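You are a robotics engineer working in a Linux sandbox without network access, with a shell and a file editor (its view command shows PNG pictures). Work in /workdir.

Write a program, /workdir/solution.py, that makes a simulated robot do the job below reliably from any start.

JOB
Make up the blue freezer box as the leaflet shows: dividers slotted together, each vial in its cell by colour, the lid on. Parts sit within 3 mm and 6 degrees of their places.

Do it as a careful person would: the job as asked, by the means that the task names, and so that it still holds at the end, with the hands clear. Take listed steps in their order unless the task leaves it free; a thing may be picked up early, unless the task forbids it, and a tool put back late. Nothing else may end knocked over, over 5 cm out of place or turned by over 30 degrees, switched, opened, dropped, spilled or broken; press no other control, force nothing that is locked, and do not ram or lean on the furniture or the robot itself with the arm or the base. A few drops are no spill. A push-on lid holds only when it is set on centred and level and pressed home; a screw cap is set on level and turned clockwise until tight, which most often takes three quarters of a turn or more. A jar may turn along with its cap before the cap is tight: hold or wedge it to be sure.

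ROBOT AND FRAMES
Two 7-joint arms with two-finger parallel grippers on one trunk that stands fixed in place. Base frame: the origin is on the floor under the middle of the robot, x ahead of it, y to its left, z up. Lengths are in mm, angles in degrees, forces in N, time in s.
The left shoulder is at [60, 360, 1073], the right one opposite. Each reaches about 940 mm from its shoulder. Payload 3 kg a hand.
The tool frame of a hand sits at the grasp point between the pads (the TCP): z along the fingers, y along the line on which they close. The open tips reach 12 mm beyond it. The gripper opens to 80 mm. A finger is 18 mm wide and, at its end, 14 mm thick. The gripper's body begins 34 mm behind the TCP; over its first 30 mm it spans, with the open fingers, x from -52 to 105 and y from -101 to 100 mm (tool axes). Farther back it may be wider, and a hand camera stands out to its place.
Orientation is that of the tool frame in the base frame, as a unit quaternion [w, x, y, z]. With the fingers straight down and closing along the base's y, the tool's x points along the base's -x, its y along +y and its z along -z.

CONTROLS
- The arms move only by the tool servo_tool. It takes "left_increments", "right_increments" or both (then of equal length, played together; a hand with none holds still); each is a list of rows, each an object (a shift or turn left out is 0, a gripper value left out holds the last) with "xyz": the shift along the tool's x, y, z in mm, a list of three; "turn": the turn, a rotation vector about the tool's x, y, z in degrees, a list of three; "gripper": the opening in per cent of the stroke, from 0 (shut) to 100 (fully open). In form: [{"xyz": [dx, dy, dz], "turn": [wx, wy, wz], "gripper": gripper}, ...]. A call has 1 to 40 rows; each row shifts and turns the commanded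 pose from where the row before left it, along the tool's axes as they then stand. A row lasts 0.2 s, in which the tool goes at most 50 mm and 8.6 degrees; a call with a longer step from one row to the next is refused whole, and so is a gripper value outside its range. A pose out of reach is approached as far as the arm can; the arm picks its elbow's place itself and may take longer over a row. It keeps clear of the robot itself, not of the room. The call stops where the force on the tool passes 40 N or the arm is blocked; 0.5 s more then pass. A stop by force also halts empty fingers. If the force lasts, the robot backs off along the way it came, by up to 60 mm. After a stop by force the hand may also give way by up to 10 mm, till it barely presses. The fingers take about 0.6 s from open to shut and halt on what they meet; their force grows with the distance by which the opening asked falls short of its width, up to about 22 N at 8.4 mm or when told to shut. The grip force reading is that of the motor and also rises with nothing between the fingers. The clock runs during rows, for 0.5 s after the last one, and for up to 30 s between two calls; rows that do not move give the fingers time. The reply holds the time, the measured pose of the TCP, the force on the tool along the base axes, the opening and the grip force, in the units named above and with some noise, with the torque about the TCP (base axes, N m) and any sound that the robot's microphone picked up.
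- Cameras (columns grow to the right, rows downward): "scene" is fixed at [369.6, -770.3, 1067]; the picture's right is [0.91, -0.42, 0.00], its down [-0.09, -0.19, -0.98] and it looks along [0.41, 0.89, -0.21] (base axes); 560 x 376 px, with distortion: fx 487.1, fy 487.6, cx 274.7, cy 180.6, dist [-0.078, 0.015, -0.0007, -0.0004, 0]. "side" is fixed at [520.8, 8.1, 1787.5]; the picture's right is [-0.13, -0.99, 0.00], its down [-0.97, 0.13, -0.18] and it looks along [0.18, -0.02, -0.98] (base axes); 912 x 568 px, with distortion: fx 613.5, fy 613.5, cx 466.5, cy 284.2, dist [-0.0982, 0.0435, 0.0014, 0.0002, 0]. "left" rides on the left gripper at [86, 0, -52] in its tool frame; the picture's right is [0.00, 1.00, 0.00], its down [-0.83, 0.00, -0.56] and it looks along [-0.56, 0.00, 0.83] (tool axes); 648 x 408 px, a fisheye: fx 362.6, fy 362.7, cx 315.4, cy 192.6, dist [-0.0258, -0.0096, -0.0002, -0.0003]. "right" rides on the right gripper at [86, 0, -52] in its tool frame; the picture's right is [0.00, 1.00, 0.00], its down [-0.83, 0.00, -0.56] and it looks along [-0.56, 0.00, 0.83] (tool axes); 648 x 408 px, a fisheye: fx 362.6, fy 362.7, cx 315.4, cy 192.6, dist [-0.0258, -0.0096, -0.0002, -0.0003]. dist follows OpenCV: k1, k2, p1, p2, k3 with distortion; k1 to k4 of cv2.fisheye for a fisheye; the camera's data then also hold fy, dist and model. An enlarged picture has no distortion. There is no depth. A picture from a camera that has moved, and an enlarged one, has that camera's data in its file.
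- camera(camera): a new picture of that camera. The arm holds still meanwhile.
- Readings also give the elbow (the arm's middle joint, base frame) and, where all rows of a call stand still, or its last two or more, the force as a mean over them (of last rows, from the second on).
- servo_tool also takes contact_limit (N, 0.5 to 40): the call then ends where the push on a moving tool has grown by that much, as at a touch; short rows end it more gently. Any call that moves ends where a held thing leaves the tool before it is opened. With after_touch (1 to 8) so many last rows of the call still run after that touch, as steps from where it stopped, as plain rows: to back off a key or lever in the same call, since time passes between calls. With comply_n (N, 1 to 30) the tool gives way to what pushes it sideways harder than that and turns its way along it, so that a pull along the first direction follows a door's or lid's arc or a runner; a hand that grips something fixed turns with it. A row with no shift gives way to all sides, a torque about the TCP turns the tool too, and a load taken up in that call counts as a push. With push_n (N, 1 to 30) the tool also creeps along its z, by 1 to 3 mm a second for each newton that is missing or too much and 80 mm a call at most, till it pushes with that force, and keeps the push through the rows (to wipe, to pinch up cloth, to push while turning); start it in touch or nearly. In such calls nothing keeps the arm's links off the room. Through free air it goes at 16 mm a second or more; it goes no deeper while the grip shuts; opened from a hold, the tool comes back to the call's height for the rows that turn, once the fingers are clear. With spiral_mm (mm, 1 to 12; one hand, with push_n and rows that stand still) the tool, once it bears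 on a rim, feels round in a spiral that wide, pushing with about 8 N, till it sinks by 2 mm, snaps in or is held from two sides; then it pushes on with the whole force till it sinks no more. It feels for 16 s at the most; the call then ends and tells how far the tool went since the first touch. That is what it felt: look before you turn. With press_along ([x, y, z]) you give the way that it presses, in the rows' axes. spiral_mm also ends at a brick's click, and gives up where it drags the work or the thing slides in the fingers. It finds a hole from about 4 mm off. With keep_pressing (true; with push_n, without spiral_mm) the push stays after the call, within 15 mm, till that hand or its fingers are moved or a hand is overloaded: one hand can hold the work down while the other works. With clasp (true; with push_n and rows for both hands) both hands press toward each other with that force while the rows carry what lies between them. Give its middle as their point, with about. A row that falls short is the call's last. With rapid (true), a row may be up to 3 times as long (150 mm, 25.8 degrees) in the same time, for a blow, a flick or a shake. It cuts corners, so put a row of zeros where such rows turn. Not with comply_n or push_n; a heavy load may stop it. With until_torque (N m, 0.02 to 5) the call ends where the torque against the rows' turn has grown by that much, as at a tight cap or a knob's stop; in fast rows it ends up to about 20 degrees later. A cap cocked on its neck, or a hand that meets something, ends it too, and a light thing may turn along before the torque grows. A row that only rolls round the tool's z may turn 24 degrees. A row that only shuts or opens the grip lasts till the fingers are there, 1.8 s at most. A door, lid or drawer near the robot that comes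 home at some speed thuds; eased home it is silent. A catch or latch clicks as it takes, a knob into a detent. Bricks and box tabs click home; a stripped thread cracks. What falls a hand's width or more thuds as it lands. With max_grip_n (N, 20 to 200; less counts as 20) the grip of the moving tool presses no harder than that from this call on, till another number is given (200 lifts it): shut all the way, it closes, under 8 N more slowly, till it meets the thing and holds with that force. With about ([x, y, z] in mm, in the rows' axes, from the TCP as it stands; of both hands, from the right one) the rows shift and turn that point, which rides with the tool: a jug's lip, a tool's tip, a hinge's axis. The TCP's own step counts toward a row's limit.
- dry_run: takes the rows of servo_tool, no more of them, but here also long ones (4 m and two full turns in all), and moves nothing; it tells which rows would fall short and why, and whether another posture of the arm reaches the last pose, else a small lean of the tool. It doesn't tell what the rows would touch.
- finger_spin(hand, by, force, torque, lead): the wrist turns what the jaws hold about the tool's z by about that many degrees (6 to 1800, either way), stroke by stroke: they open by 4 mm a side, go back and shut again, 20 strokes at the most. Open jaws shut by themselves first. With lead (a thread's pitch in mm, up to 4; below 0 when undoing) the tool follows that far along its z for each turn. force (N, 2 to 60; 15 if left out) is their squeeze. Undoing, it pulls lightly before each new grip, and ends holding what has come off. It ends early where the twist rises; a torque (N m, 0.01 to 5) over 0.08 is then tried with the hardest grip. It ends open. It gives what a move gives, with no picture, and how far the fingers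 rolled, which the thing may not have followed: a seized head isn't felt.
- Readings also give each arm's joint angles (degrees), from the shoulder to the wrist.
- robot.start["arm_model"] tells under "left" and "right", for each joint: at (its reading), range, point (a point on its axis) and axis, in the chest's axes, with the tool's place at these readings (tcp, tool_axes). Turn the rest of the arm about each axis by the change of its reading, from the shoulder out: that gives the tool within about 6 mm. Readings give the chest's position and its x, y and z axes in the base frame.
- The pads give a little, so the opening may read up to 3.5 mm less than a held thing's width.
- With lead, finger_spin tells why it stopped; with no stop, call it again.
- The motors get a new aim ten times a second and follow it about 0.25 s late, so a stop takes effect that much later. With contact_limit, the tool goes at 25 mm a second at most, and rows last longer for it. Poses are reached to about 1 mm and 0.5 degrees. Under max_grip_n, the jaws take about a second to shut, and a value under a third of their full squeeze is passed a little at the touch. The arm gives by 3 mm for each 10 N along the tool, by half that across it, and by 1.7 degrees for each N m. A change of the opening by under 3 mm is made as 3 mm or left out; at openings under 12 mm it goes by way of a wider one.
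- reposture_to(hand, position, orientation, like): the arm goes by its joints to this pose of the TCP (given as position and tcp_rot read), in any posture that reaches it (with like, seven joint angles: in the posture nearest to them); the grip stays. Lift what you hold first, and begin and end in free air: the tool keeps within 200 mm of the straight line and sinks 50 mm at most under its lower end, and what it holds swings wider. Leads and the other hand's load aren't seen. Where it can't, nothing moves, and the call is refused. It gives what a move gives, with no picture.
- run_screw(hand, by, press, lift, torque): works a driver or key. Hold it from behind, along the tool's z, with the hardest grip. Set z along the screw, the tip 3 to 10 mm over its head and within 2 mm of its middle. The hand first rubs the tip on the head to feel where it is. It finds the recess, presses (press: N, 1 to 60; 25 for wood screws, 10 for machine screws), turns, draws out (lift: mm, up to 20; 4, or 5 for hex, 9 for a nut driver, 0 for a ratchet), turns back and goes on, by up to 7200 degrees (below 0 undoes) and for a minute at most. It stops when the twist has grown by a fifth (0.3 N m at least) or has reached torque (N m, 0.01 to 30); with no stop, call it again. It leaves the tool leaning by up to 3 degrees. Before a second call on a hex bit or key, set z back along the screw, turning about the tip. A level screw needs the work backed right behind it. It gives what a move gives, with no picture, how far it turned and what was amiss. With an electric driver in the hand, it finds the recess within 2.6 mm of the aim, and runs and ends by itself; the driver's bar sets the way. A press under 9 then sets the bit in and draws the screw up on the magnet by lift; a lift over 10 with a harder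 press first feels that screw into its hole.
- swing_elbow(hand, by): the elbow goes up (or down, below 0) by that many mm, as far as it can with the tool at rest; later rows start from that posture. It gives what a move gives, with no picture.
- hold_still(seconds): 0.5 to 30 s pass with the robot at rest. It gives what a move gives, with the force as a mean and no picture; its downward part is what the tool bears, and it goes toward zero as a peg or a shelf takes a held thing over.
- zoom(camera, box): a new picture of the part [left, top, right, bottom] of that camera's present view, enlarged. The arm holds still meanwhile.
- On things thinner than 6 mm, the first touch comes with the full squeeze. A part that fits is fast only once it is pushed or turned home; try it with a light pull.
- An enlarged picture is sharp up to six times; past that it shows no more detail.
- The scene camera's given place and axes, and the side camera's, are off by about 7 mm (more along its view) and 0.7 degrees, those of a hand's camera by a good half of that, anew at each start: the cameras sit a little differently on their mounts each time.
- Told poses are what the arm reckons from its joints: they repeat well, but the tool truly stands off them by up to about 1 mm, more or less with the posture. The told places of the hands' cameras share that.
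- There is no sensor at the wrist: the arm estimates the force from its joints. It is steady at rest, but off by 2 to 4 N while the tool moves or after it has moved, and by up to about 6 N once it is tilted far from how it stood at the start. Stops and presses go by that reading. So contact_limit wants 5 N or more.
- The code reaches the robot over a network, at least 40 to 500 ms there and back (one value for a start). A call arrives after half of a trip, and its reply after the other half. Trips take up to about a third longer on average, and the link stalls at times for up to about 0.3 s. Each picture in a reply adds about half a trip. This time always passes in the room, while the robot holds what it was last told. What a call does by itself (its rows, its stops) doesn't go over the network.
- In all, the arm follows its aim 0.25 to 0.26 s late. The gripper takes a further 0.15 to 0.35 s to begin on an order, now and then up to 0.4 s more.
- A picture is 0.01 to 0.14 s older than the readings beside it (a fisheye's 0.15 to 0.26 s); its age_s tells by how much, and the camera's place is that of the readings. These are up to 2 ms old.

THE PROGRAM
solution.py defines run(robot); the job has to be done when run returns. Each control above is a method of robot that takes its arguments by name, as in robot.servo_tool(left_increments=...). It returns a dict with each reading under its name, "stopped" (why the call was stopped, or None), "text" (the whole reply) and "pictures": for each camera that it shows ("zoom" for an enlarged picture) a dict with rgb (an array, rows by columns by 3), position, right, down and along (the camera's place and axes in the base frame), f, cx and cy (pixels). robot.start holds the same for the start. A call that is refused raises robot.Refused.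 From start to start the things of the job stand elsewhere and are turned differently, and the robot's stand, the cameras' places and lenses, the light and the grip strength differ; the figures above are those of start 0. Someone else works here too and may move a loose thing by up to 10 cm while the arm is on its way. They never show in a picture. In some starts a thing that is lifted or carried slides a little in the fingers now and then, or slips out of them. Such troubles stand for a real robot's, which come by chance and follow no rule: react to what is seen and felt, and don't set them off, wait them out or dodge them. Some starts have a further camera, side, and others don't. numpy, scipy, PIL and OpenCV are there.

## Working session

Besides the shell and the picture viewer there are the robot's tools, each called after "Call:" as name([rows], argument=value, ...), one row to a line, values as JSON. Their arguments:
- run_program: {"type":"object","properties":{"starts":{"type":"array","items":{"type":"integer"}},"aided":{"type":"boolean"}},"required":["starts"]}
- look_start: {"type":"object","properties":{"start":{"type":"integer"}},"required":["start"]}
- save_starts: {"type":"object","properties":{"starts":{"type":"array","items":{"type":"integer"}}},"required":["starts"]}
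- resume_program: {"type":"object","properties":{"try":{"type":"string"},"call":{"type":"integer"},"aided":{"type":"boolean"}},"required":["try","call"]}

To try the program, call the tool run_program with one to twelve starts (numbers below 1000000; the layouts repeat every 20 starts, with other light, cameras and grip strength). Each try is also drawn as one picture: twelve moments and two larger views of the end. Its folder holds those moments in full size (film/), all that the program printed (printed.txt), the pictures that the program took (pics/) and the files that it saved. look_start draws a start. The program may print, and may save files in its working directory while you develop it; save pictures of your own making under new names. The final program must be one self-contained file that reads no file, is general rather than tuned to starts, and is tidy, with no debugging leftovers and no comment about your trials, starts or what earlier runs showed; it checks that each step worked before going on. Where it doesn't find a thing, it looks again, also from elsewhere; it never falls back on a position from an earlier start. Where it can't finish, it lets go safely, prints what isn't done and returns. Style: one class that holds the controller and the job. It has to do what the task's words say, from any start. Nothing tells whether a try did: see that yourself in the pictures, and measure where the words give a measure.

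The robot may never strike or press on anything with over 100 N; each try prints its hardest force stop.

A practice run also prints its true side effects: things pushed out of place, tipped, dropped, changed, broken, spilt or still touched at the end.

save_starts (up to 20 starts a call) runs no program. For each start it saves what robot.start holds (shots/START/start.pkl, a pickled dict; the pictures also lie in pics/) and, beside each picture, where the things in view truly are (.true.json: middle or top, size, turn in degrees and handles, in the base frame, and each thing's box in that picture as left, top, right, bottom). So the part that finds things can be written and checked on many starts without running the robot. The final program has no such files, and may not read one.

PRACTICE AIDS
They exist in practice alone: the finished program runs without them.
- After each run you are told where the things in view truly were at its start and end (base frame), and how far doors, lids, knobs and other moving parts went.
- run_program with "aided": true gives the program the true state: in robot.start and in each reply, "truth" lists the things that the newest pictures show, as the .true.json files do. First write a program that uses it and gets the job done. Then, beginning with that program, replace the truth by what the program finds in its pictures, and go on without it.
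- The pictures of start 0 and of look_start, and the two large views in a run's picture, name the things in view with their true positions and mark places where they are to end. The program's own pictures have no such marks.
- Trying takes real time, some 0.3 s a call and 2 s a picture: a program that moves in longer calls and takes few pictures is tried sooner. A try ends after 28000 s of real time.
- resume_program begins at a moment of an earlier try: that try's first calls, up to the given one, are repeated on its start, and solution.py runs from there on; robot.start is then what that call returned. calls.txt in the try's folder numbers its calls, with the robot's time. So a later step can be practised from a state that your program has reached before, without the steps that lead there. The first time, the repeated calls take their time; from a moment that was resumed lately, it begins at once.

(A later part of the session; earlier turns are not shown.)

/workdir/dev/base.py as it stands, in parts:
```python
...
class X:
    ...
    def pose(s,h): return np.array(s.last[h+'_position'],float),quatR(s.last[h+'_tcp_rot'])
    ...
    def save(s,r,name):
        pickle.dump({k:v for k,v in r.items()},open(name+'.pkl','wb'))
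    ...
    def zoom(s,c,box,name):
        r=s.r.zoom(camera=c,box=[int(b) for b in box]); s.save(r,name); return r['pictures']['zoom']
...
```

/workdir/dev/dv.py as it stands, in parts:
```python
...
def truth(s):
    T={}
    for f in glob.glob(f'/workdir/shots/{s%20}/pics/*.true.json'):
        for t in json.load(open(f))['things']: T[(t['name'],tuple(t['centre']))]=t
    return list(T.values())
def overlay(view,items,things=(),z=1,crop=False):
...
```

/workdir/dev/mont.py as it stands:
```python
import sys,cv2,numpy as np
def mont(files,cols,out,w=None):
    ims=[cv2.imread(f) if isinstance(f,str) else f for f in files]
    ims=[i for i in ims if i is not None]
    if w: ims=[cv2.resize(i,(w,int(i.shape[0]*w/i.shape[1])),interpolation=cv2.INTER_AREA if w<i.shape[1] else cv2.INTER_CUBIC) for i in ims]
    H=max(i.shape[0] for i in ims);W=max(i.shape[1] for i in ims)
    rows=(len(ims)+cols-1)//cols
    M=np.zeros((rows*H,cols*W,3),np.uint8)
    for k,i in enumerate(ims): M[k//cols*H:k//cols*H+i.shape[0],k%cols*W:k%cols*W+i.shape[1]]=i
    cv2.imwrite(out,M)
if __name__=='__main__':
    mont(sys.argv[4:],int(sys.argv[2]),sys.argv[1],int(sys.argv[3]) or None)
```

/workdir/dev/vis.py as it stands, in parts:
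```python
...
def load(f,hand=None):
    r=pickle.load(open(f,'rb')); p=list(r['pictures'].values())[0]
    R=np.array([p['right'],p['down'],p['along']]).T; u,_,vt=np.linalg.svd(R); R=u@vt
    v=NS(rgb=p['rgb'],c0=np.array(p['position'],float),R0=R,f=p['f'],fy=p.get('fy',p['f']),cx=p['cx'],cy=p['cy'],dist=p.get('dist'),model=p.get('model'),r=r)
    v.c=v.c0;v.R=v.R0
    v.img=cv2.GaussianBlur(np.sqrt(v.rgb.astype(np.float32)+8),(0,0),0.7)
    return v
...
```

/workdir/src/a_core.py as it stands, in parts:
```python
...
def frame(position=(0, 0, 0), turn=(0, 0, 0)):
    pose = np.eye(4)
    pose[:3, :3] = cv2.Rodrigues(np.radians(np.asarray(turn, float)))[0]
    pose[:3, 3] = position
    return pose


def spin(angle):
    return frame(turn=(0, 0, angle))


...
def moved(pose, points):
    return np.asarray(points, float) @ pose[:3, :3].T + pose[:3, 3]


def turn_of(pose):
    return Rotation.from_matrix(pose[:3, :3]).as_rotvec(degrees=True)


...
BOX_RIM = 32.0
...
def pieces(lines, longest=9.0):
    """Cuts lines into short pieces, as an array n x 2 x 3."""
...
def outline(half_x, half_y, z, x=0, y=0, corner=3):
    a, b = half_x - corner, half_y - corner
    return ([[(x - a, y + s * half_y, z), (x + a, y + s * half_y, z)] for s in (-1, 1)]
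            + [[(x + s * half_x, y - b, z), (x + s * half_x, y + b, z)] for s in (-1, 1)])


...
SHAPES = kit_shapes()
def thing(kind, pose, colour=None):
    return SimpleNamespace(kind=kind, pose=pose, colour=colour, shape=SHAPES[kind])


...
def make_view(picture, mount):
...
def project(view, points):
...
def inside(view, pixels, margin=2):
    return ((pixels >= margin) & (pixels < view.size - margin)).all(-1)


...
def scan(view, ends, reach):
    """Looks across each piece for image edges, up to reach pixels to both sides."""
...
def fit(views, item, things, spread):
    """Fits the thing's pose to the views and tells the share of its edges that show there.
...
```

View /workdir/start0/pics/000_side.png

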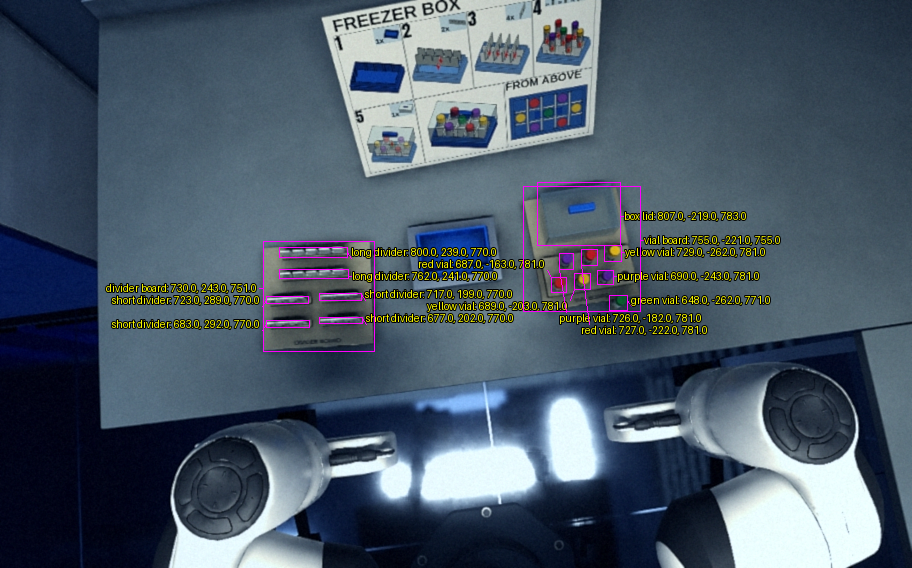

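View /workdir/start0/pics/000_scene.png

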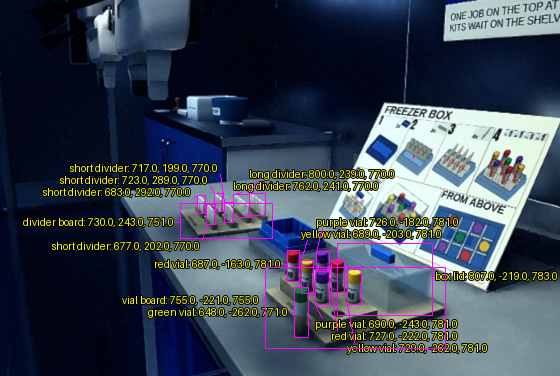

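```bash
cd /workdir; cat > dev/t2.py <<'E'
from dv import *
for s in range(20):
    T=truth(s)
    print('==',s)
    for t in T:
        if 'divider' in t['name'] and 'board' not in t['name']: continue
        if 'vial' in t['name'] and 'board' not in t['name'] and abs(t['centre'][2]-781)<1.5 and False: continue
        print('  ',t['name'][:9],t['centre'],t.get('yaw'),t.get('tilt',''),end=';')
    print()
print(json.dumps(truth(6)[:30])[:3000])
E
cd dev; python3 t2.py; cat ../runs/006_start16/calls.txt | head -20; tail -30 ../runs/006_start16/printed.txt
```

```text
== 0
   red vial [687.0, -163.0, 781.0] -88.0 0;   yellow vi [689.0, -203.0, 781.0] -88.0 0;   purple vi [690.0, -243.0, 781.0] -88.0 0;   green via [648.0, -262.0, 771.0] 117.0 0;   purple vi [726.0, -182.0, 781.0] -88.0 0;   red vial [727.0, -222.0, 781.0] -88.0 0;   yellow vi [729.0, -262.0, 781.0] -88.0 0;   box lid [807.0, -219.0, 783.0] -88.0 0;   divider b [730.0, 243.0, 751.0] -94.0 0;   vial boar [755.0, -221.0, 755.0] -88.0 0;
== 1
   red vial [546.0, -88.0, 781.0] -95.0 0;   yellow vi [543.0, -128.0, 781.0] -95.0 0;   purple vi [539.0, -167.0, 781.0] -95.0 0;   green via [535.0, -207.0, 781.0] -95.0 0;   purple vi [582.0, -111.0, 781.0] -95.0 0;   red vial [579.0, -151.0, 781.0] -95.0 0;   yellow vi [494.0, -188.0, 771.0] 150.0 0;   box lid [658.0, -158.0, 783.0] -95.0 0;   vial boar [607.0, -154.0, 755.0] -95.0 0;   divider b [584.0, 285.0, 751.0] -85.0 0;
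== 2
   red vial [632.0, -70.0, 781.0] -90.0 0;   yellow vi [632.0, -110.0, 781.0] -90.0 0;   purple vi [632.0, -150.0, 781.0] -90.0 0;   green via [597.0, -259.0, 748.0] -3.0 89;   purple vi [670.0, -90.0, 781.0] -90.0 0;   red vial [670.0, -130.0, 781.0] -90.0 0;   yellow vi [670.0, -170.0, 781.0] -90.0 0;   box lid [763.0, -147.0, 783.0] -21.0 0;   divider b [672.0, 319.0, 751.0] -66.0 0;   vial boar [698.0, -130.0, 755.0] -90.0 0;
== 3
   red vial [732.0, -220.0, 781.0] -90.0 0;   yellow vi [732.0, -260.0, 781.0] -90.0 0;   purple vi [732.0, -300.0, 781.0] -90.0 0;   green via [689.0, -350.0, 771.0] 121.0 0;   purple vi [730.0, -180.0, 771.0] -129.0 0;   red vial [770.0, -280.0, 781.0] -90.0 0;   yellow vi [752.0, -374.0, 771.0] 96.0 0;   box lid [850.0, -280.0, 783.0] -90.0 0;   divider b [784.0, 195.0, 751.0] -74.0 0;   freezer b [818.0, -50.0, 775.0] -90.0 0;
== 4
   red vial [607.0, -28.0, 771.0] 126.0 0;   yellow vi [582.0, -110.0, 781.0] -90.0 0;   purple vi [582.0, -150.0, 781.0] -90.0 0;   green via [517.0, -186.0, 748.0] 89.0 89;   purple vi [620.0, -90.0, 781.0] -90.0 0;   red vial [620.0, -130.0, 781.0] -90.0 0;   yellow vi [620.0, -170.0, 781.0] -90.0 0;   box lid [685.0, -114.0, 783.0] -90.0 0;   divider b [649.0, 345.0, 751.0] -76.0 0;   freezer b [668.0, 100.0, 775.0] -90.0 0;
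== 5
   red vial [596.0, -8.0, 748.0] 3.0 89;   yellow vi [581.0, -108.0, 781.0] -87.0 0;   purple vi [584.0, -148.0, 781.0] -87.0 0;   green via [586.0, -187.0, 781.0] -87.0 0;   purple vi [618.0, -85.0, 781.0] -87.0 0;   red vial [620.0, -125.0, 781.0] -87.0 0;   yellow vi [538.0, -216.0, 771.0] 107.0 0;   box lid [700.0, -121.0, 783.0] -87.0 0;   vial boar [648.0, -124.0, 755.0] -87.0 0;   divider b [649.0, 340.0, 751.0] -82.0 0;
== 6
   red vial [643.0, -119.0, 753.0] 31.0 99;   yellow vi [598.0, -208.0, 781.0] -93.0 0;   purple vi [596.0, -248.0, 781.0] -93.0 0;   green via [594.0, -288.0, 781.0] -93.0 0;   purple vi [637.0, -190.0, 781.0] -93.0 0;   red vial [635.0, -230.0, 781.0] -93.0 0;   yellow vi [524.0, -251.0, 748.0] 90.0 89;   box lid [715.0, -234.0, 783.0] -93.0 0;   vial boar [663.0, -232.0, 755.0] -93.0 0;   divider b [629.0, 236.0, 751.0] -82.0 0;
== 7
   red vial [690.0, -213.0, 781.0] -98.0 0;   yellow vi [685.0, -253.0, 781.0] -98.0 0;   purple vi [679.0, -292.0, 781.0] -98.0 0;   green via [674.0, -332.0, 781.0] -98.0 0;   purple vi [725.0, -238.0, 781.0] -98.0 0;   red vial [720.0, -278.0, 781.0] -98.0 0;   yellow vi [714.0, -317.0, 781.0] -98.0 0;   box lid [799.0, -288.0, 783.0] -98.0 0;   divider b [743.0, 183.0, 751.0] -80.0 0;   freezer b [768.0, -50.0, 775.0] -90.0 0;
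== 8
   red vial [682.0, -220.0, 781.0] -90.0 0;   yellow vi [682.0, -260.0, 781.0] -90.0 0;   purple vi [682.0, -300.0, 781.0] -90.0 0;   green via [682.0, -340.0, 781.0] -90.0 0;   purple vi [681.0, -180.0, 771.0] -127.0 0;   red vial [720.0, -280.0, 781.0] -90.0 0;   yellow vi [720.0, -320.0, 781.0] -90.0 0;   box lid [800.0, -280.0, 783.0] -90.0 0;   divider b [719.0, 190.0, 751.0] -72.0 0;   freezer b [768.0, -50.0, 775.0] -90.0 0;
== 9
   red vial [632.0, -220.0, 781.0] -90.0 0;   yellow vi [632.0, -260.0, 781.0] -90.0 0;   purple vi [632.0, -300.0, 781.0] -90.0 0;   green via [567.0, -323.0, 748.0] -14.0 89;   purple vi [630.0, -184.0, 771.0] -137.0 0;   red vial [670.0, -280.0, 781.0] -90.0 0;   yellow vi [670.0, -320.0, 781.0] -90.0 0;   box lid [750.0, -255.0, 783.0] -76.0 0;   divider b [690.0, 180.0, 751.0] -77.0 0;   freezer b [718.0, -50.0, 775.0] -90.0 0;
== 10
   red vial [739.0, -6.0, 781.0] -79.0 0;   yellow vi [747.0, -46.0, 781.0] -79.0 0;   purple vi [755.0, -85.0, 781.0] -79.0 0;   green via [763.0, -124.0, 781.0] -79.0 0;   purple vi [780.0, -19.0, 781.0] -79.0 0;   red vial [788.0, -58.0, 781.0] -79.0 0;   yellow vi [794.0, -152.0, 771.0] 170.0 0;   box lid [867.0, -42.0, 783.0] -79.0 0;   vial boar [816.0, -53.0, 755.0] -79.0 0;
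== 11
   red vial [699.0, -9.0, 748.0] 174.0 89;   yellow vi [686.0, -109.0, 781.0] -98.0 0;   purple vi [680.0, -148.0, 781.0] -98.0 0;   green via [649.0, -198.0, 781.0] -163.0 0;   purple vi [727.0, -94.0, 781.0] -98.0 0;   red vial [721.0, -134.0, 781.0] -98.0 0;   yellow vi [731.0, -253.0, 748.0] 172.0 89;   box lid [811.0, -104.0, 783.0] 67.0 0;   vial boar [748.0, -138.0, 755.0] -98.0 0;   freezer b [768.0, 100.0, 775.0] -90.0 0;
== 12
   red vial [682.0, -20.0, 781.0] -90.0 0;   yellow vi [682.0, -60.0, 781.0] -90.0 0;   purple vi [682.0, -100.0, 781.0] -90.0 0;   green via [682.0, -140.0, 781.0] -90.0 0;   purple vi [744.0, 23.0, 771.0] -131.0 0;   red vial [720.0, -80.0, 781.0] -90.0 0;   yellow vi [720.0, -120.0, 781.0] -90.0 0;   box lid [800.0, -80.0, 783.0] -90.0 0;   vial boar [748.0, -80.0, 755.0] -90.0 0;   divider b [748.0, 385.0, 751.0] -90.0 0;
== 13
   red vial [588.0, -129.0, 771.0] -111.0 0;   yellow vi [582.0, -210.0, 781.0] -90.0 0;   purple vi [582.0, -250.0, 781.0] -90.0 0;   green via [516.0, -273.0, 748.0] -91.0 89;   purple vi [633.0, -129.0, 771.0] -114.0 0;   red vial [620.0, -230.0, 781.0] -90.0 0;   yellow vi [644.0, -328.0, 771.0] 108.0 0;   box lid [716.0, -242.0, 783.0] -161.0 0;   vial boar [648.0, -230.0, 755.0] -90.0 0;   divider b [667.0, 229.0, 751.0] -82.0 0;
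== 14
   red vial [648.0, -129.0, 771.0] -141.0 0;   yellow vi [630.0, -208.0, 781.0] -92.0 0;   purple vi [629.0, -248.0, 781.0] -92.0 0;   green via [653.0, -346.0, 748.0] 174.0 89;   purple vi [669.0, -189.0, 781.0] -92.0 0;   red vial [667.0, -229.0, 781.0] -92.0 0;   yellow vi [600.0, -305.0, 781.0] -45.0 0;   box lid [750.0, -219.0, 783.0] 75.0 0;   divider b [670.0, 230.0, 751.0] -80.0 0;   vial boar [695.0, -230.0, 755.0] -92.0 0;
== 15
   red vial [582.0, -120.0, 781.0] -90.0 0;   yellow vi [582.0, -160.0, 781.0] -90.0 0;   purple vi [582.0, -200.0, 781.0] -90.0 0;   green via [582.0, -240.0, 781.0] -90.0 0;   purple vi [622.0, -85.0, 771.0] -76.0 0;   red vial [620.0, -180.0, 781.0] -90.0 0;   yellow vi [535.0, -217.0, 771.0] -76.0 0;   box lid [700.0, -180.0, 783.0] -90.0 0;   vial boar [648.0, -180.0, 755.0] -90.0 0;   freezer b [668.0, 50.0, 775.0] -90.0 0;
== 16
   red vial [534.0, -87.0, 771.0] 112.0 0;   yellow vi [542.0, -162.0, 781.0] -72.0 0;   purple vi [555.0, -200.0, 781.0] -72.0 0;   green via [542.0, -248.0, 781.0] 107.0 0;   purple vi [572.0, -131.0, 781.0] -72.0 0;   red vial [585.0, -169.0, 781.0] -72.0 0;   yellow vi [597.0, -207.0, 781.0] -72.0 0;   box lid [661.0, -143.0, 783.0] -72.0 0;   freezer b [618.0, 50.0, 775.0] -90.0 0;   vial boar [611.0, -160.0, 755.0] -72.0 0;
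== 17
   red vial [643.0, -26.0, 771.0] 166.0 0;   yellow vi [632.0, -110.0, 781.0] -90.0 0;   purple vi [632.0, -150.0, 781.0] -90.0 0;   green via [632.0, -190.0, 781.0] -90.0 0;   purple vi [670.0, -90.0, 781.0] -90.0 0;   red vial [670.0, -130.0, 781.0] -90.0 0;   yellow vi [564.0, -179.0, 748.0] -101.0 89;   box lid [750.0, -130.0, 783.0] -90.0 0;   divider b [687.0, 339.0, 751.0] -76.0 0;   vial boar [698.0, -130.0, 755.0] -90.0 0;
== 18
   red vial [732.0, -120.0, 781.0] -90.0 0;   yellow vi [732.0, -160.0, 781.0] -90.0 0;   purple vi [732.0, -200.0, 781.0] -90.0 0;   green via [688.0, -222.0, 771.0] 8.0 0;   purple vi [770.0, -140.0, 781.0] -90.0 0;   red vial [770.0, -180.0, 781.0] -90.0 0;   yellow vi [770.0, -220.0, 781.0] -90.0 0;   box lid [861.0, -162.0, 783.0] -81.0 0;   vial boar [798.0, -180.0, 755.0] -90.0 0;   divider b [803.0, 281.0, 751.0] -62.0 0;
== 19
   red vial [637.0, -36.0, 781.0] -94.0 0;   yellow vi [635.0, -76.0, 781.0] -94.0 0;   purple vi [632.0, -116.0, 781.0] -94.0 0;   green via [666.0, -219.0, 748.0] -4.0 89;   purple vi [674.0, -58.0, 781.0] -94.0 0;   red vial [671.0, -98.0, 781.0] -94.0 0;   yellow vi [608.0, -151.0, 781.0] 157.0 0;   box lid [763.0, -78.0, 783.0] -111.0 0;   vial boar [699.0, -100.0, 755.0] -94.0 0;   divider b [685.0, 330.0, 751.0] -77.0 0;
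[{"name": "long divider", "centre": [661.0, 241.0, 770.0], "size": [109.0, 2.0, 40.0], "yaw": -82.0, "tilt": 0, "foot_top_z": [750.0, 790.0], "box": [300, 87, 400, 112]}, {"name": "long divider", "centre": [699.0, 246.0, 770.0], "size": [109.0, 2.0, 40.0], "yaw": -82.0, "tilt": 0, "foot_top_z": [750.0, 790.0], "box": [306, 118, 401, 142]}, {"name": "short divider", "centre": [573.0, 274.0, 770.0], "size": [64.0, 2.0, 40.0], "yaw": -82.0, "tilt": 0, "foot_top_z": [750.0, 790.0], "box": [351, 15, 417, 32]}, {"name": "short divider", "centre": [586.0, 185.0, 770.0], "size": [64.0, 2.0, 40.0], "yaw": -82.0, "tilt": 0, "foot_top_z": [750.0, 790.0], "box": [266, 25, 329, 41]}, {"name": "short divider", "centre": [613.0, 279.0, 770.0], "size": [64.0, 2.0, 40.0], "yaw": -82.0, "tilt": 0, "foot_top_z": [750.0, 790.0], "box": [355, 50, 419, 69]}, {"name": "short divider", "centre": [626.0, 190.0, 770.0], "size": [64.0, 2.0, 40.0], "yaw": -82.0, "tilt": 0, "foot_top_z": [750.0, 790.0], "box": [272, 60, 334, 78]}, {"name": "red vial", "centre": [643.0, -119.0, 753.0], "size": [17.0, 17.0, 62.0], "yaw": 31.0, "tilt": 99, "foot_top_z": [737.0, 770.0], "box": [58, 78, 98, 111]}, {"name": "yellow vial", "centre": [598.0, -208.0, 781.0], "size": [17.0, 17.0, 62.0], "yaw": -93.0, "tilt": 0, "foot_top_z": [750.0, 812.0], "box": [0, 71, 29, 96]}, {"name": "purple vial", "centre": [596.0, -248.0, 781.0], "size": [17.0, 17.0, 62.0], "yaw": -93.0, "tilt": 0, "foot_top_z": [750.0, 812.0], "box": [-15, 75, 11, 100]}, {"name": "green vial", "centre": [594.0, -288.0, 781.0], "size": [17.0, 17.0, 62.0], "yaw": -93.0, "tilt": 0, "foot_top_z": [750.0, 812.0], "box": [-28, 79, -4, 102]}, {"name": "purple vial", "centre": [637.0, -190.0, 781.0], "size": [17.0, 17.0, 62.0], "yaw": -93.0, "tilt": 0, "foot_top_z":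 [750.0, 812.0], "box": [14, 94, 41, 121]}, {"name": "red vial", "centre": [635.0, -230.0, 781.0], "size": [17.0, 17.0, 62.0], "yaw": -93.0, "tilt": 0, "foot_top_z": [750.0, 812.0], "box": [-1, 97, 24, 122]}, {"name": "yellow vial", "centre": [524.0, -251.0, 748.0], "size": [17.0, 17.0, 62.0], "yaw": 90.0, "tilt": 89, "foot_top_z": [736.0, 761.0], "box": [-12, 4, 26, 61]}, {"name": "box lid", "centre": [715.0, -234.0, 783.0], "size": [123.0, 78.0, 66.0], "yaw": -93.0, "tilt": 0, "foot_top_z": [750.0, 816.0], "box": [-10, 115, 73, 186]}, {"name": "vial board", "centre": [663.0, -232.0, 755.0], "size": [170.0, 200.0, 30.0], "yaw": -93.0, "tilt": 0, "foot_top_z": [740.0, 770.0], "box": [-24, 26, 102, 177]}, {"name": "divider board", "centre": [629.0, 236.0, 751.0], "size": [190.0, 180.0, 22.0], "yaw": -82.0, "tilt": 0, "foot_top_z": [740.0, 762.0], "box": [242, -19, 433, 146]}]
1 1.3 s reposture_to
2 6.7 s reposture_to
3 7.9 s hold_still
4 8.1 s zoom
5 11.0 s reposture_to
6 12.1 s hold_still
7 12.2 s zoom
8 14.3 s reposture_to
9 17.1 s reposture_to
10 18.1 s hold_still
11 18.2 s zoom
12 20.6 s reposture_to
13 21.7 s hold_still
14 21.8 s zoom
15 24.8 s reposture_to
16 25.9 s hold_still
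17 26.0 s zoom
18 29.2 s reposture_to
19 30.3 s hold_still
20 30.4 s zoom
right_tcp_rot: [0.002, -0.001, 1.0, 0.001]
right_wrist_force: [-3.0, -2.4, -1.4]
right_torque: [0.16, -0.27, 0.0]
right_grip_width: 24.1
right_gripper_force: 0.1
right_joint angles: [10.3, 2.2, 6.2, 114.4, -0.2, 63.2, 16.6]
right_elbow: [151.0, -334.0, 1386.2]
right joints allow a turn about the tool's z of: [100.0, -220.0]
chest position: [-0.0, 0.1, 1073.0]
chest axes: [[1.0, 0.0, 0.0], [0.0, 1.0, 0.0], [0.0, 0.0, 1.0]]
time: 49.5
left_position: [599.9, 100.1, 1150.4]
left_tcp_rot: [0.326, 0.629, 0.626, -0.326]
left_wrist_force: [4.7, 1.1, 0.6]
left_torque: [-0.24, 0.47, -0.43]
left_grip_width: 80.0
left_gripper_force: 0.0
left_joint angles: [10.3, 0.9, 2.7, 115.7, 61.5, 65.2, -106.2]
left_elbow: [145.0, 340.8, 1387.9]
right_position: [600.3, -200.2, 1079.6]
right_tcp_rot: [-0.002, -0.706, 0.708, 0.002]
right_wrist_force: [-1.9, -0.7, -0.3]
right_torque: [0.08, -0.27, -0.14]
right_grip_width: 24.1
right_gripper_force: 0.1
right_joint angles: [8.7, 2.5, 7.9, 114.1, -0.2, 63.7, -73.2]
right_elbow: [152.8, -333.9, 1385.0]
right joints allow a turn about the tool's z of: [190.0, -130.0]
chest position: [-0.0, 0.1, 1073.0]
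chest axes: [[1.0, 0.0, 0.0], [0.0, 1.0, 0.0], [0.0, 0.0, 1.0]]
```

```bash
cd /workdir/dev; cat > t3.py <<'E'
from dv import *
ims=[]
for n in ['vb0','vb1','v0','lid1','h2','f0']:
    r=pickle.load(open(f'../runs/006_start16/{n}.pkl','rb')); p=list(r['pictures'].values())[0]
    ims.append(p['rgb'][...,::-1].copy()); print(n,{k:(v if not hasattr(v,'shape') else v.shape) for k,v in p.items()})
mont(ims,3,'/tmp/m.png',560)
E
python3 t3.py
```

```text
vb0 {'position': (3,), 'right': (3,), 'down': (3,), 'along': (3,), 'f': 773.1, 'cx': 322.1, 'cy': 325.4, 'age_s': 0.189, 'rgb': (648, 648, 3)}
vb1 {'position': (3,), 'right': (3,), 'down': (3,), 'along': (3,), 'f': 791.3, 'cx': 326.3, 'cy': 324.0, 'age_s': 0.19, 'rgb': (648, 648, 3)}
v0 {'position': (3,), 'right': (3,), 'down': (3,), 'along': (3,), 'f': 1406.8, 'cx': 319.1, 'cy': 328.6, 'age_s': 0.188, 'rgb': (648, 648, 3)}
lid1 {'position': (3,), 'right': (3,), 'down': (3,), 'along': (3,), 'f': 950.5, 'cx': 326.6, 'cy': 324.2, 'age_s': 0.198, 'rgb': (648, 648, 3)}
h2 {'position': (3,), 'right': (3,), 'down': (3,), 'along': (3,), 'f': 2417.3, 'cx': 320.1, 'cy': 412.9, 'age_s': 0.185, 'rgb': (648, 648, 3)}
f0 {'position': (3,), 'right': (3,), 'down': (3,), 'along': (3,), 'f': 362.6, 'cx': 315.4, 'cy': 192.6, 'fy': 362.7, 'dist': (4,), 'model': 'fisheye', 'age_s': 0.225, 'rgb': (408, 648, 3)}
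```

View /tmp/m.png

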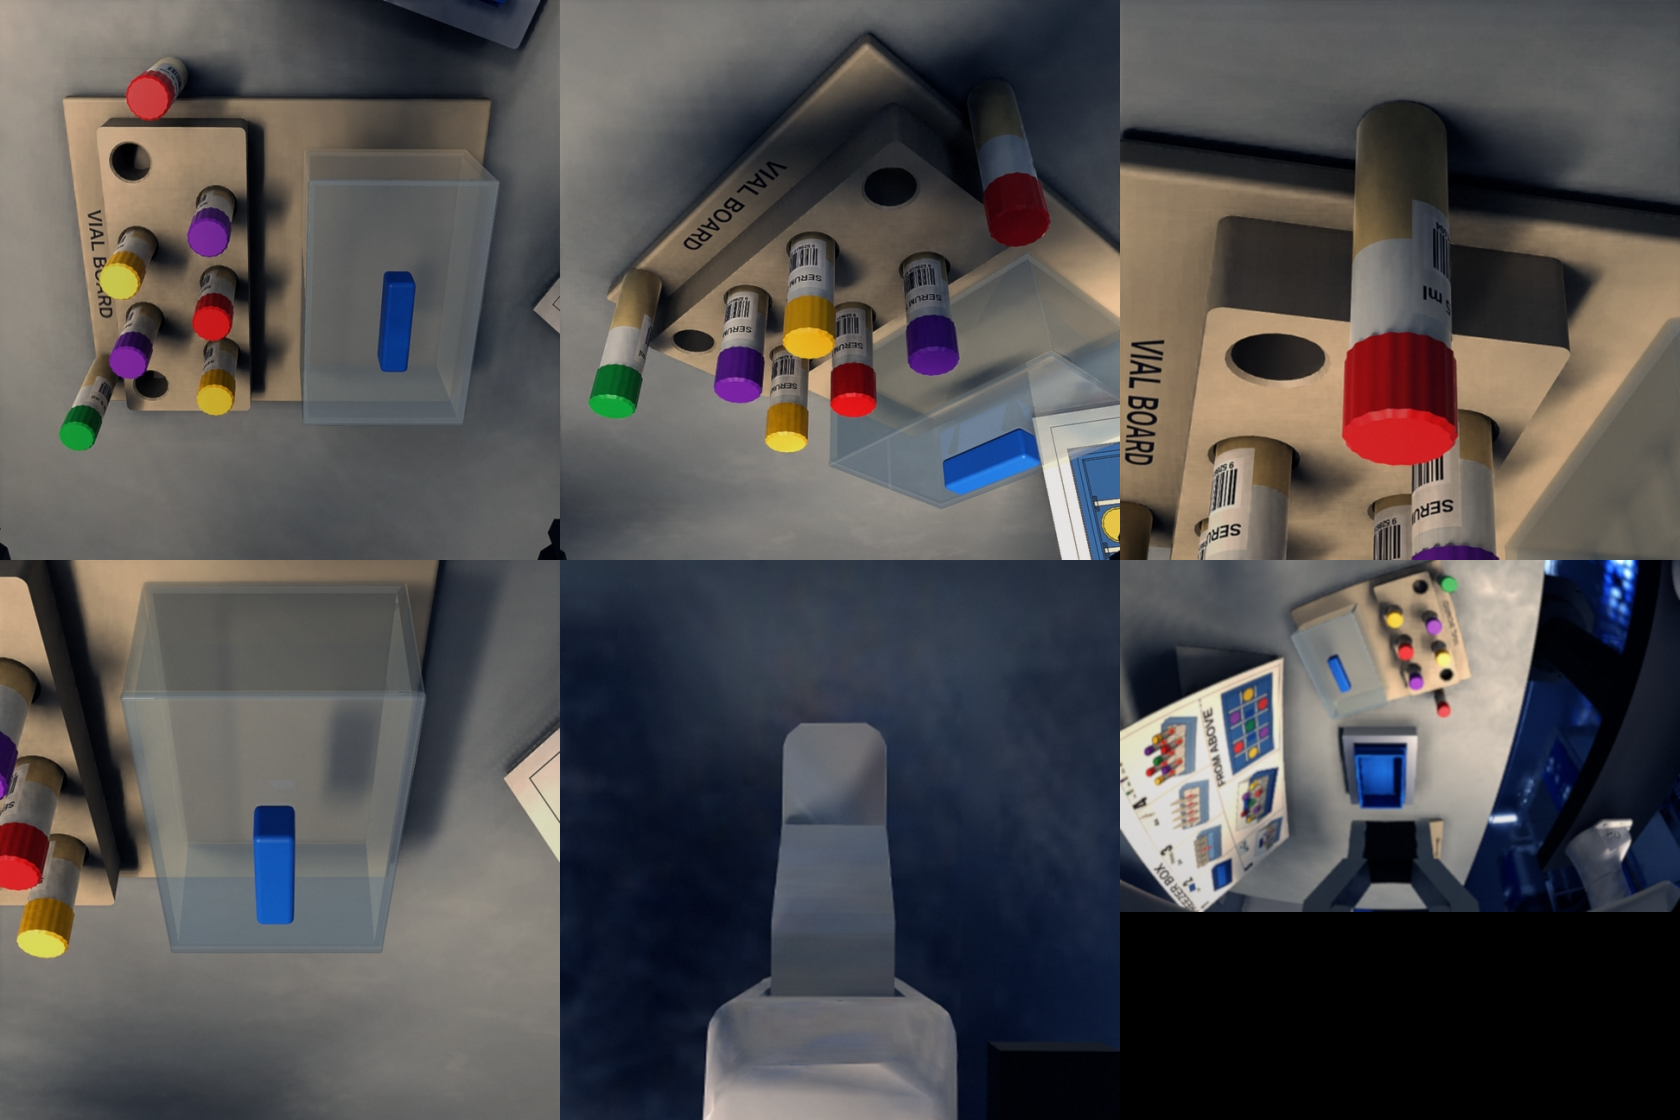

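```bash
cd /workdir; df -h . | tail -1; free -g | head -2; ls runs/006_start16/pics | head -12; cat runs/006_start16/pics/*4_zoom.json | head -30; python3 - <<'E'
import pickle,cv2,numpy as np,glob
d=pickle.load(open('shots/0/start.pkl','rb'))
print([k for k in d]); print(d['chest axes'],d['chest position']); print(d['arm_model']['left'])
r=pickle.load(open('runs/006_start16/ld1.pkl','rb')); print(r.keys(), r['text'])
f=sorted(glob.glob('runs/006_start16/pics/*zoom.png'))[0]; print(f, np.abs(cv2.imread(f)[...,::-1].astype(int)-r['pictures']['zoom']['rgb']).max())
E
```

```text
/dev/vda        252G  1.6G   80G   2% /
               total        used        free      shared  buff/cache   available
Mem:               3           0           3           0           0           3
000_left.json
000_left.png
000_right.json
000_right.png
000_scene.json
000_scene.png
000_side.json
000_side.png
005_zoom.json
005_zoom.png
009_zoom.json
009_zoom.png
{"position": [628.1, -36.5, 1035.5], "right": [0.9517, 0.3072, 0.0004], "down": [0.2777, -0.861, 0.4261], "along": [0.1312, -0.4054, -0.9047], "f": 949.9, "cx": 329.6, "cy": 324.0, "age_s": 0.196}{"position": [600.8, 192.2, 1109.8], "right": [1.0, -0.0042, 0.0003], "down": [-0.0003, -0.0137, 0.9999], "along": [-0.0042, -0.9999, -0.0137], "f": 926.2, "cx": 322.2, "cy": 280.8, "age_s": 0.192}['stopped', 'text', 'time', 'left_position', 'left_tcp_rot', 'left_wrist_force', 'left_torque', 'left_grip_width', 'left_gripper_force', 'left_joint angles', 'left_elbow', 'right_position', 'right_tcp_rot', 'right_wrist_force', 'right_torque', 'right_grip_width', 'right_gripper_force', 'right_joint angles', 'right_elbow', 'chest position', 'chest axes', 'pictures', 'arm_model']
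[[1.0, 0.0004, 0.0], [-0.0004, 1.0, 0.0], [0.0, 0.0, 1.0]] [-0.1, 0.1, 1073.0]
{'at': [13.13, -15.64, 8.18, 137.89, 2.59, 57.57, 19.6], 'range': [[-164.0, 164.0], [-99.0, 99.0], [-164.0, 164.0], [6.0, 174.0], [-164.0, 164.0], [-33.0, 179.0], [-209.0, 119.0]], 'point': [[60.0, 360.0, 0.0], [60.0, 360.0, 0.0], [-23.0, 379.4, 304.3], [50.9, 350.1, 326.3], [396.7, 222.8, 190.3], [396.7, 222.8, 190.3], [479.7, 193.2, 83.4]], 'axis': [[0.0, 0.0, -1.0], [0.2272, 0.9738, 0.0], [0.2625, -0.0613, -0.963], [0.3584, 0.9328, 0.0384], [-0.7955, 0.2836, 0.5354], [0.3359, 0.9419, 0.0002], [-0.001, 0.0002, 1.0]], 'slides': [False, False, False, False, False, False, False], 'tcp': [479.8, 193.2, -16.6], 'tool_axes': [[-1.0, 0.0005, -0.001], [0.0005, 1.0, -0.0002], [0.001, -0.0002, -1.0]]}
dict_keys(['stopped', 'text', '2.96 times; it has an f, cx and cy of its own', 'truth', 'pictures']) 2.96 times; it has an f, cx and cy of its own
runs/006_start16/pics/005_zoom.png 0
```

```bash
cd /workdir/dev; cat > t4.py <<'E'
from dv import *
M=frame([-0.95,-2.67,0.47],[-0.12,0.53,-0.86])
def V(f,m=M):
    r=pickle.load(open('../runs/'+f+'.pkl','rb')); return make_view(list(r['pictures'].values())[0],m)
ims=[]
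rng=np.random.default_rng(1)
for i in range(12):
    v=V(f'003_start16/box{i}',np.eye(4))
    b=thing('box',frame(np.array([618,50,760])+rng.normal(0,4,3),(0,0,-90+rng.normal(0,2))))
    t=time.time(); q=fit([v],b,[],(16,16,12,2,2,6)); t=time.time()-t
    v2=V(f'003_start16/box{i}'); w=v2.pose@inv(v.pose)@b.pose
    print(i,round(q,2),b.pose[:3,3],turn_of(spin(90)@b.pose),'|',w[:3,3],turn_of(spin(90)@w),round(t,2),v.rgb.shape,v.focal)
    ims.append(overlay(v,[b],crop=True))
mont(ims,4,'/tmp/m.png',400)
E
python3 t4.py
```

```text
0 0.81 [618.81  50.12 762.18] [-0.54 -0.08 -0.56] | [617.27  51.19 760.55] [-0.42 -0.12  0.45] 0.15 (648, 648, 3) [787.9 787.9]
1 0.82 [619.58  49.33 761.31] [-0.51 -0.17 -0.49] | [617.61  51.   760.5 ] [-0.39  0.2   0.45] 0.15 (648, 648, 3) [945.5 945.5]
2 0.66 [617.99  49.53 761.94] [-0.42 -0.1  -0.64] | [617.68  51.37 760.32] [-0.36 -0.22  0.37] 0.12 (648, 648, 3) [790.8 790.8]
3 0.76 [616.52  49.62 761.97] [-0.19  0.06 -0.54] | [617.6   51.11 760.34] [-0.23 -0.06  0.47] 0.11 (648, 648, 3) [787.4 787.4]
4 0.82 [616.69  49.23 761.57] [-0.29  0.82 -0.41] | [618.36  51.24 760.91] [0.15 0.71 0.49] 0.11 (648, 648, 3) [951.1 951.1]
5 0.78 [616.27  50.7  761.86] [ 0.21  0.11 -0.48] | [618.09  50.95 760.24] [0.09 0.06 0.53] 0.1 (648, 648, 3) [787.9 787.9]
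6 0.85 [616.46  52.16 761.9 ] [ 0.21  0.05 -0.53] | [617.94  50.96 760.28] [0.09 0.1  0.48] 0.1 (648, 648, 3) [829.3 829.3]
7 0.84 [615.79  52.76 760.69] [ 0.23  0.41 -0.38] | [617.85  51.03 760.22] [ 0.1  -0.12  0.48] 0.12 (648, 648, 3) [949.9 949.9]
8 0.86 [616.34  49.81 762.08] [-0.01  0.15 -0.54] | [617.69  50.74 760.16] [-0.33  0.03  0.42] 0.1 (648, 648, 3) [946.1 946.1]
9 0.71 [618.82  49.83 762.1 ] [-0.41  0.12 -0.49] | [617.86  51.17 760.17] [-0.29 -0.2   0.46] 0.1 (648, 648, 3) [949.9 949.9]
10 0.62 [619.67  51.25 761.69] [-0.39 -0.05 -0.51] | [617.78  50.96 760.08] [-0.28  0.01  0.5 ] 0.12 (648, 648, 3) [790.8 790.8]
11 0.84 [619.16  52.42 762.13] [ 0.17 -0.23 -0.58] | [618.04  50.87 760.52] [ 0.21 -0.11  0.42] 0.14 (648, 648, 3) [784.4 784.4]
```

View /tmp/m.png

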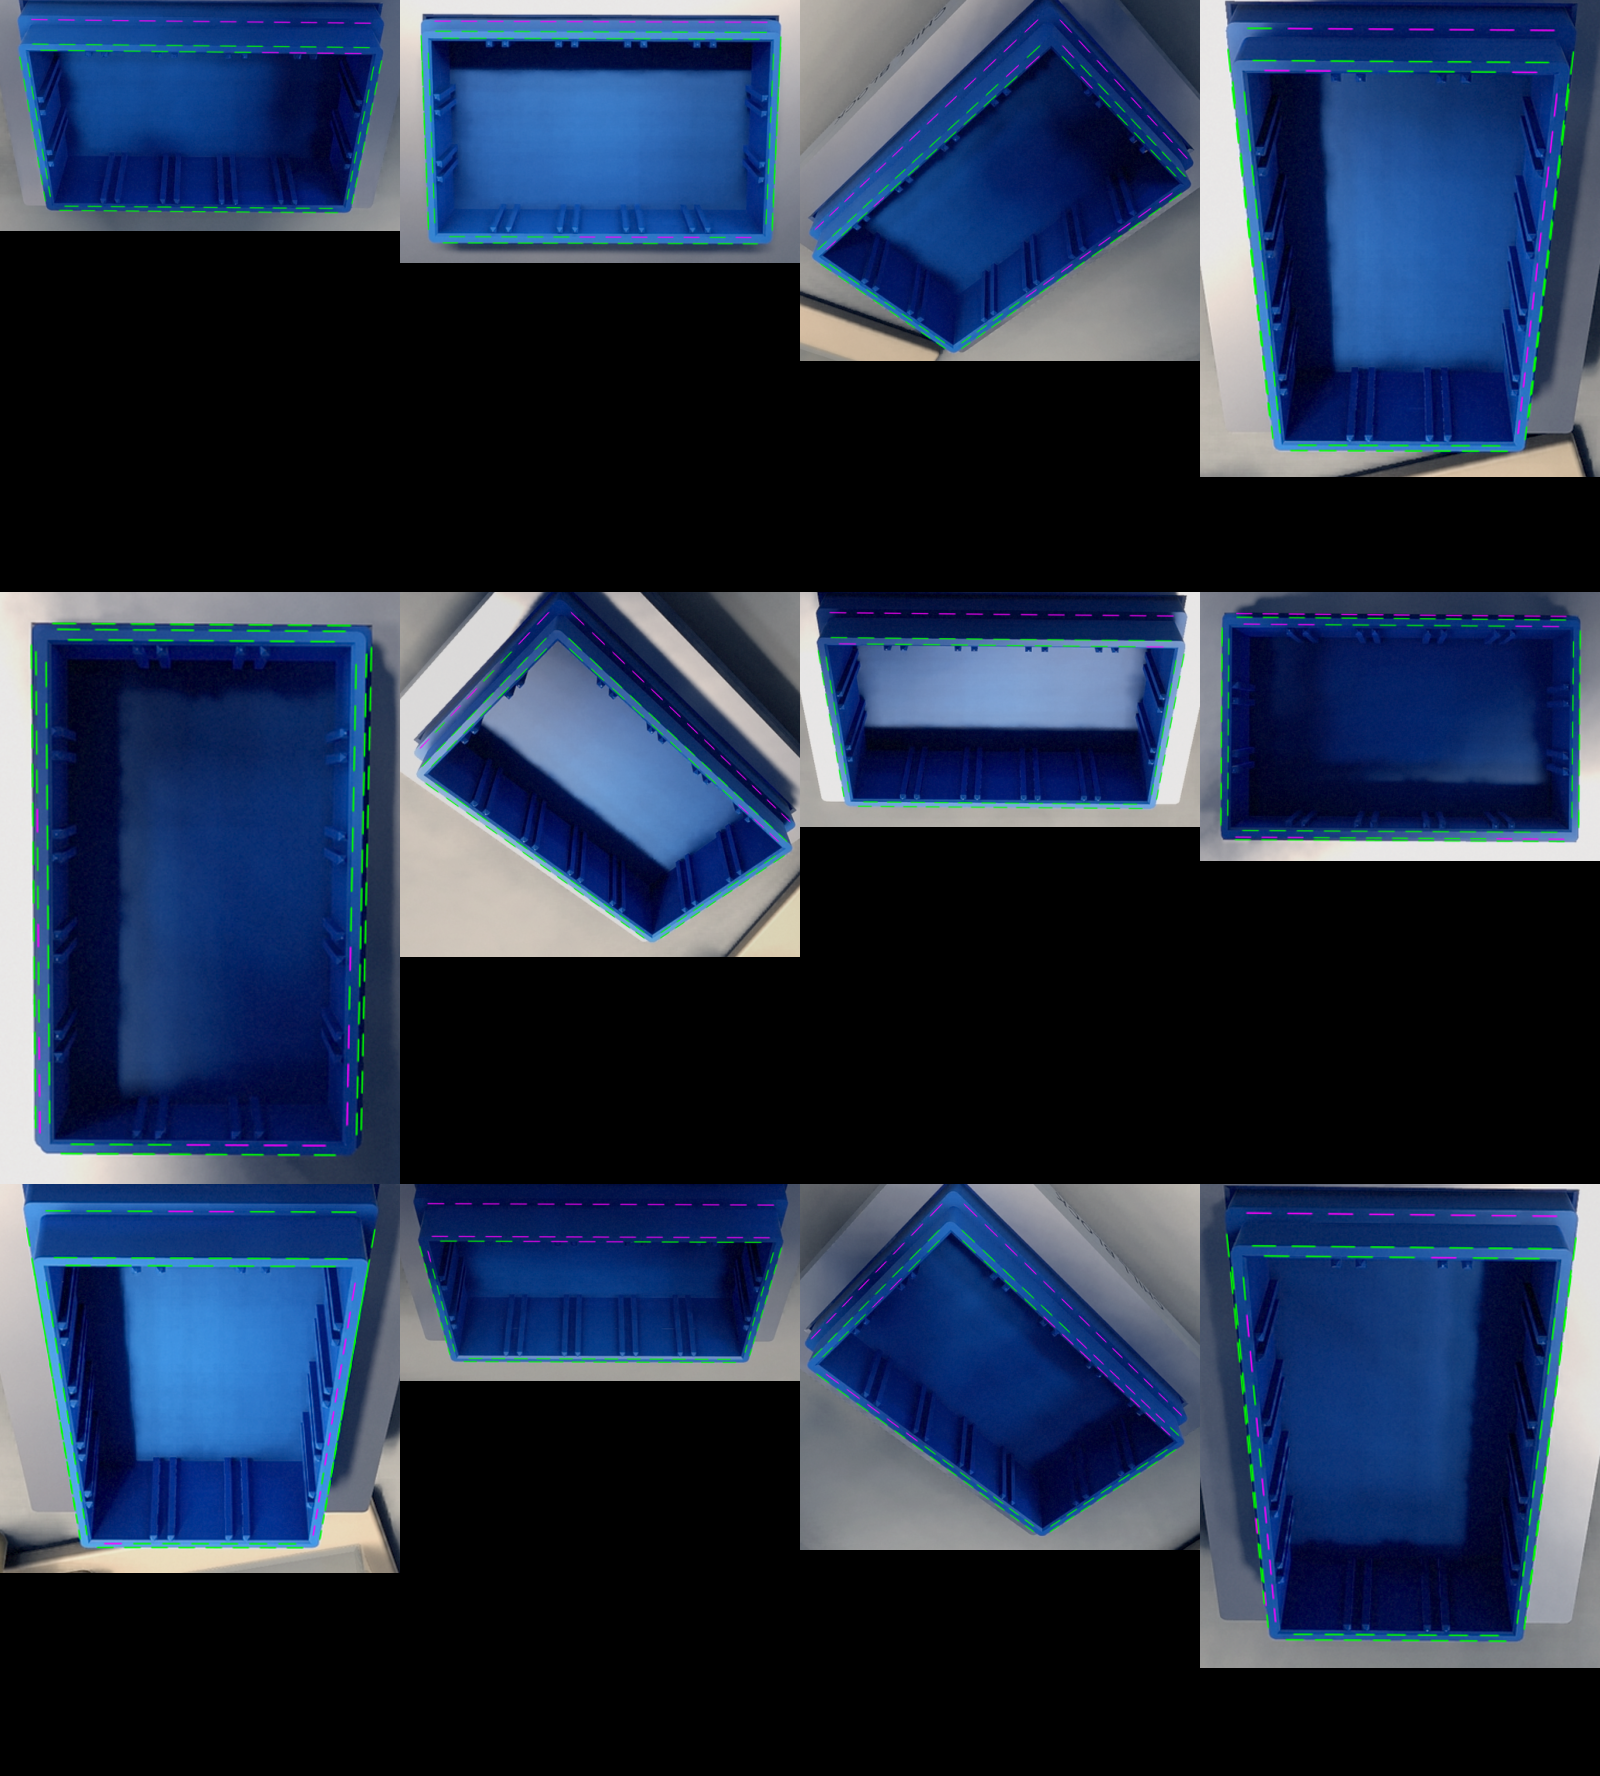

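```bash
cd /workdir/dev; cat > t5.py <<'E'
from dv import *
import a_core
M=frame([-0.95,-2.67,0.47],[-0.12,0.53,-0.86])
def V(f,m=M):
    r=pickle.load(open('../runs/'+f+'.pkl','rb')); return make_view(list(r['pictures'].values())[0],m)
S=SHAPES['box']
S.edges=pieces(outline(58.25, 35.75, BOX_RIM) + outline(56.05, 33.55, BOX_RIM))
D=[]
for i in range(12):
    v=V(f'003_start16/box{i}')
    b=thing('box',frame([617.8,51,760],(0,0,-89.55)))
    q=fit([v],b,[],(2,2,2,.1,.1,.3)); D.append((v,b)); print(i,round(q,2),b.pose[:3,3],turn_of(spin(90)@b.pose))
def sweep(offs,zs,sign=1):
    out=np.zeros((len(zs),len(offs)))
    for a,z in enumerate(zs):
        for c,o in enumerate(offs):
            tot=0;n=0
            for v,b in D:
                e=pieces(outline(58.25+o,35.75+o,z,corner=6))
                eye=moved(inv(b.pose),v.pose[:3,3]); mid=e.mean(1)
                nrm=np.where(np.abs(e[:,0,0]-e[:,1,0])[:,None]<1e-6,np.sign(mid)*(1,0,0),np.sign(mid)*(0,1,0))
                e=e[sign*((eye-mid)*nrm).sum(1)>20]
                if not len(e): continue
                w=moved(b.pose,e); k=inside(v,project(v,w)).all(1)
                if not k.any(): continue
                f=scan(v,w[k],2); tot+=(f.strength*np.exp(-.5*(f.exact/0.6)**2)).max(1).sum(); n+=k.sum()
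            out[a,c]=tot/n
    return out
offs=np.arange(-6,4.1,.25); zs=np.arange(-2,33.1,.25)[::-1]
im=np.hstack([sweep(offs,zs,1),np.ones((len(zs),1)),sweep(offs,zs,-1)])
np.save('/tmp/sw.npy',im)
from scipy.ndimage import maximum_filter
for name,o in (('near',im[:,:len(offs)]),('far',im[:,len(offs)+1:])):
    pk=(o==maximum_filter(o,5))&(o>0.2)
    print(name,sorted([(round(o[a,c],2),offs[c],zs[a]) for a,c in zip(*np.nonzero(pk))],reverse=True)[:10])
cv2.imwrite('/tmp/m.png',cv2.resize((np.clip(im/im.max(),0,1)*255).astype(np.uint8),None,fx=5,fy=5,interpolation=0))
E
time python3 t5.py
```

```text
0 0.87 [617.61  51.22 760.36] [-0.03 -0.    0.51]
1 0.91 [617.85  50.93 760.3 ] [-0.01  0.    0.44]
2 0.78 [617.83  51.42 760.34] [-0.02 -0.02  0.48]
3 0.79 [617.72  51.24 760.51] [-0.    0.    0.48]
4 0.82 [618.31  50.92 760.37] [ 0.   -0.    0.48]
5 0.95 [617.99  50.88 760.12] [0.   0.   0.52]
6 0.98 [617.86  50.94 760.24] [0.01 0.01 0.5 ]
7 0.86 [617.79  51.07 760.07] [ 0.   -0.    0.48]
8 0.83 [617.82  50.68 760.13] [-0.01  0.01  0.44]
9 0.77 [617.99  51.21 760.1 ] [-0.03 -0.01  0.5 ]
10 0.76 [617.94  51.01 759.97] [-0.01  0.01  0.49]
11 0.86 [617.92  51.02 760.34] [-0.   -0.01  0.45]
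near [(np.float64(0.68), np.float64(-3.0), np.float64(31.5)), (np.float64(0.65), np.float64(0.0), np.float64(32.0)), (np.float64(0.52), np.float64(-3.5), np.float64(29.75)), (np.float64(0.48), np.float64(3.25), np.float64(17.75)), (np.float64(0.47), np.float64(0.25), np.float64(18.5)), (np.float64(0.46), np.float64(0.0), np.float64(17.75)), (np.float64(0.4), np.float64(-5.25), np.float64(24.5)), (np.float64(0.39), np.float64(3.0), np.float64(8.0)), (np.float64(0.39), np.float64(-4.5), np.float64(26.75)), (np.float64(0.39), np.float64(-5.0), np.float64(25.25))]
far [(np.float64(0.84), np.float64(0.0), np.float64(32.0)), (np.float64(0.77), np.float64(-3.0), np.float64(31.0)), (np.float64(0.61), np.float64(-2.25), np.float64(32.0)), (np.float64(0.52), np.float64(-3.5), np.float64(33.0)), (np.float64(0.47), np.float64(0.5), np.float64(30.25)), (np.float64(0.45), np.float64(0.75), np.float64(28.75)), (np.float64(0.43), np.float64(-1.75), np.float64(29.75)), (np.float64(0.38), np.float64(3.5), np.float64(16.75)), (np.float64(0.38), np.float64(3.25), np.float64(18.0)), (np.float64(0.38), np.float64(3.0), np.float64(19.0))]
real	0m37.572s
user	0m38.464s
sys	0m0.152s
```

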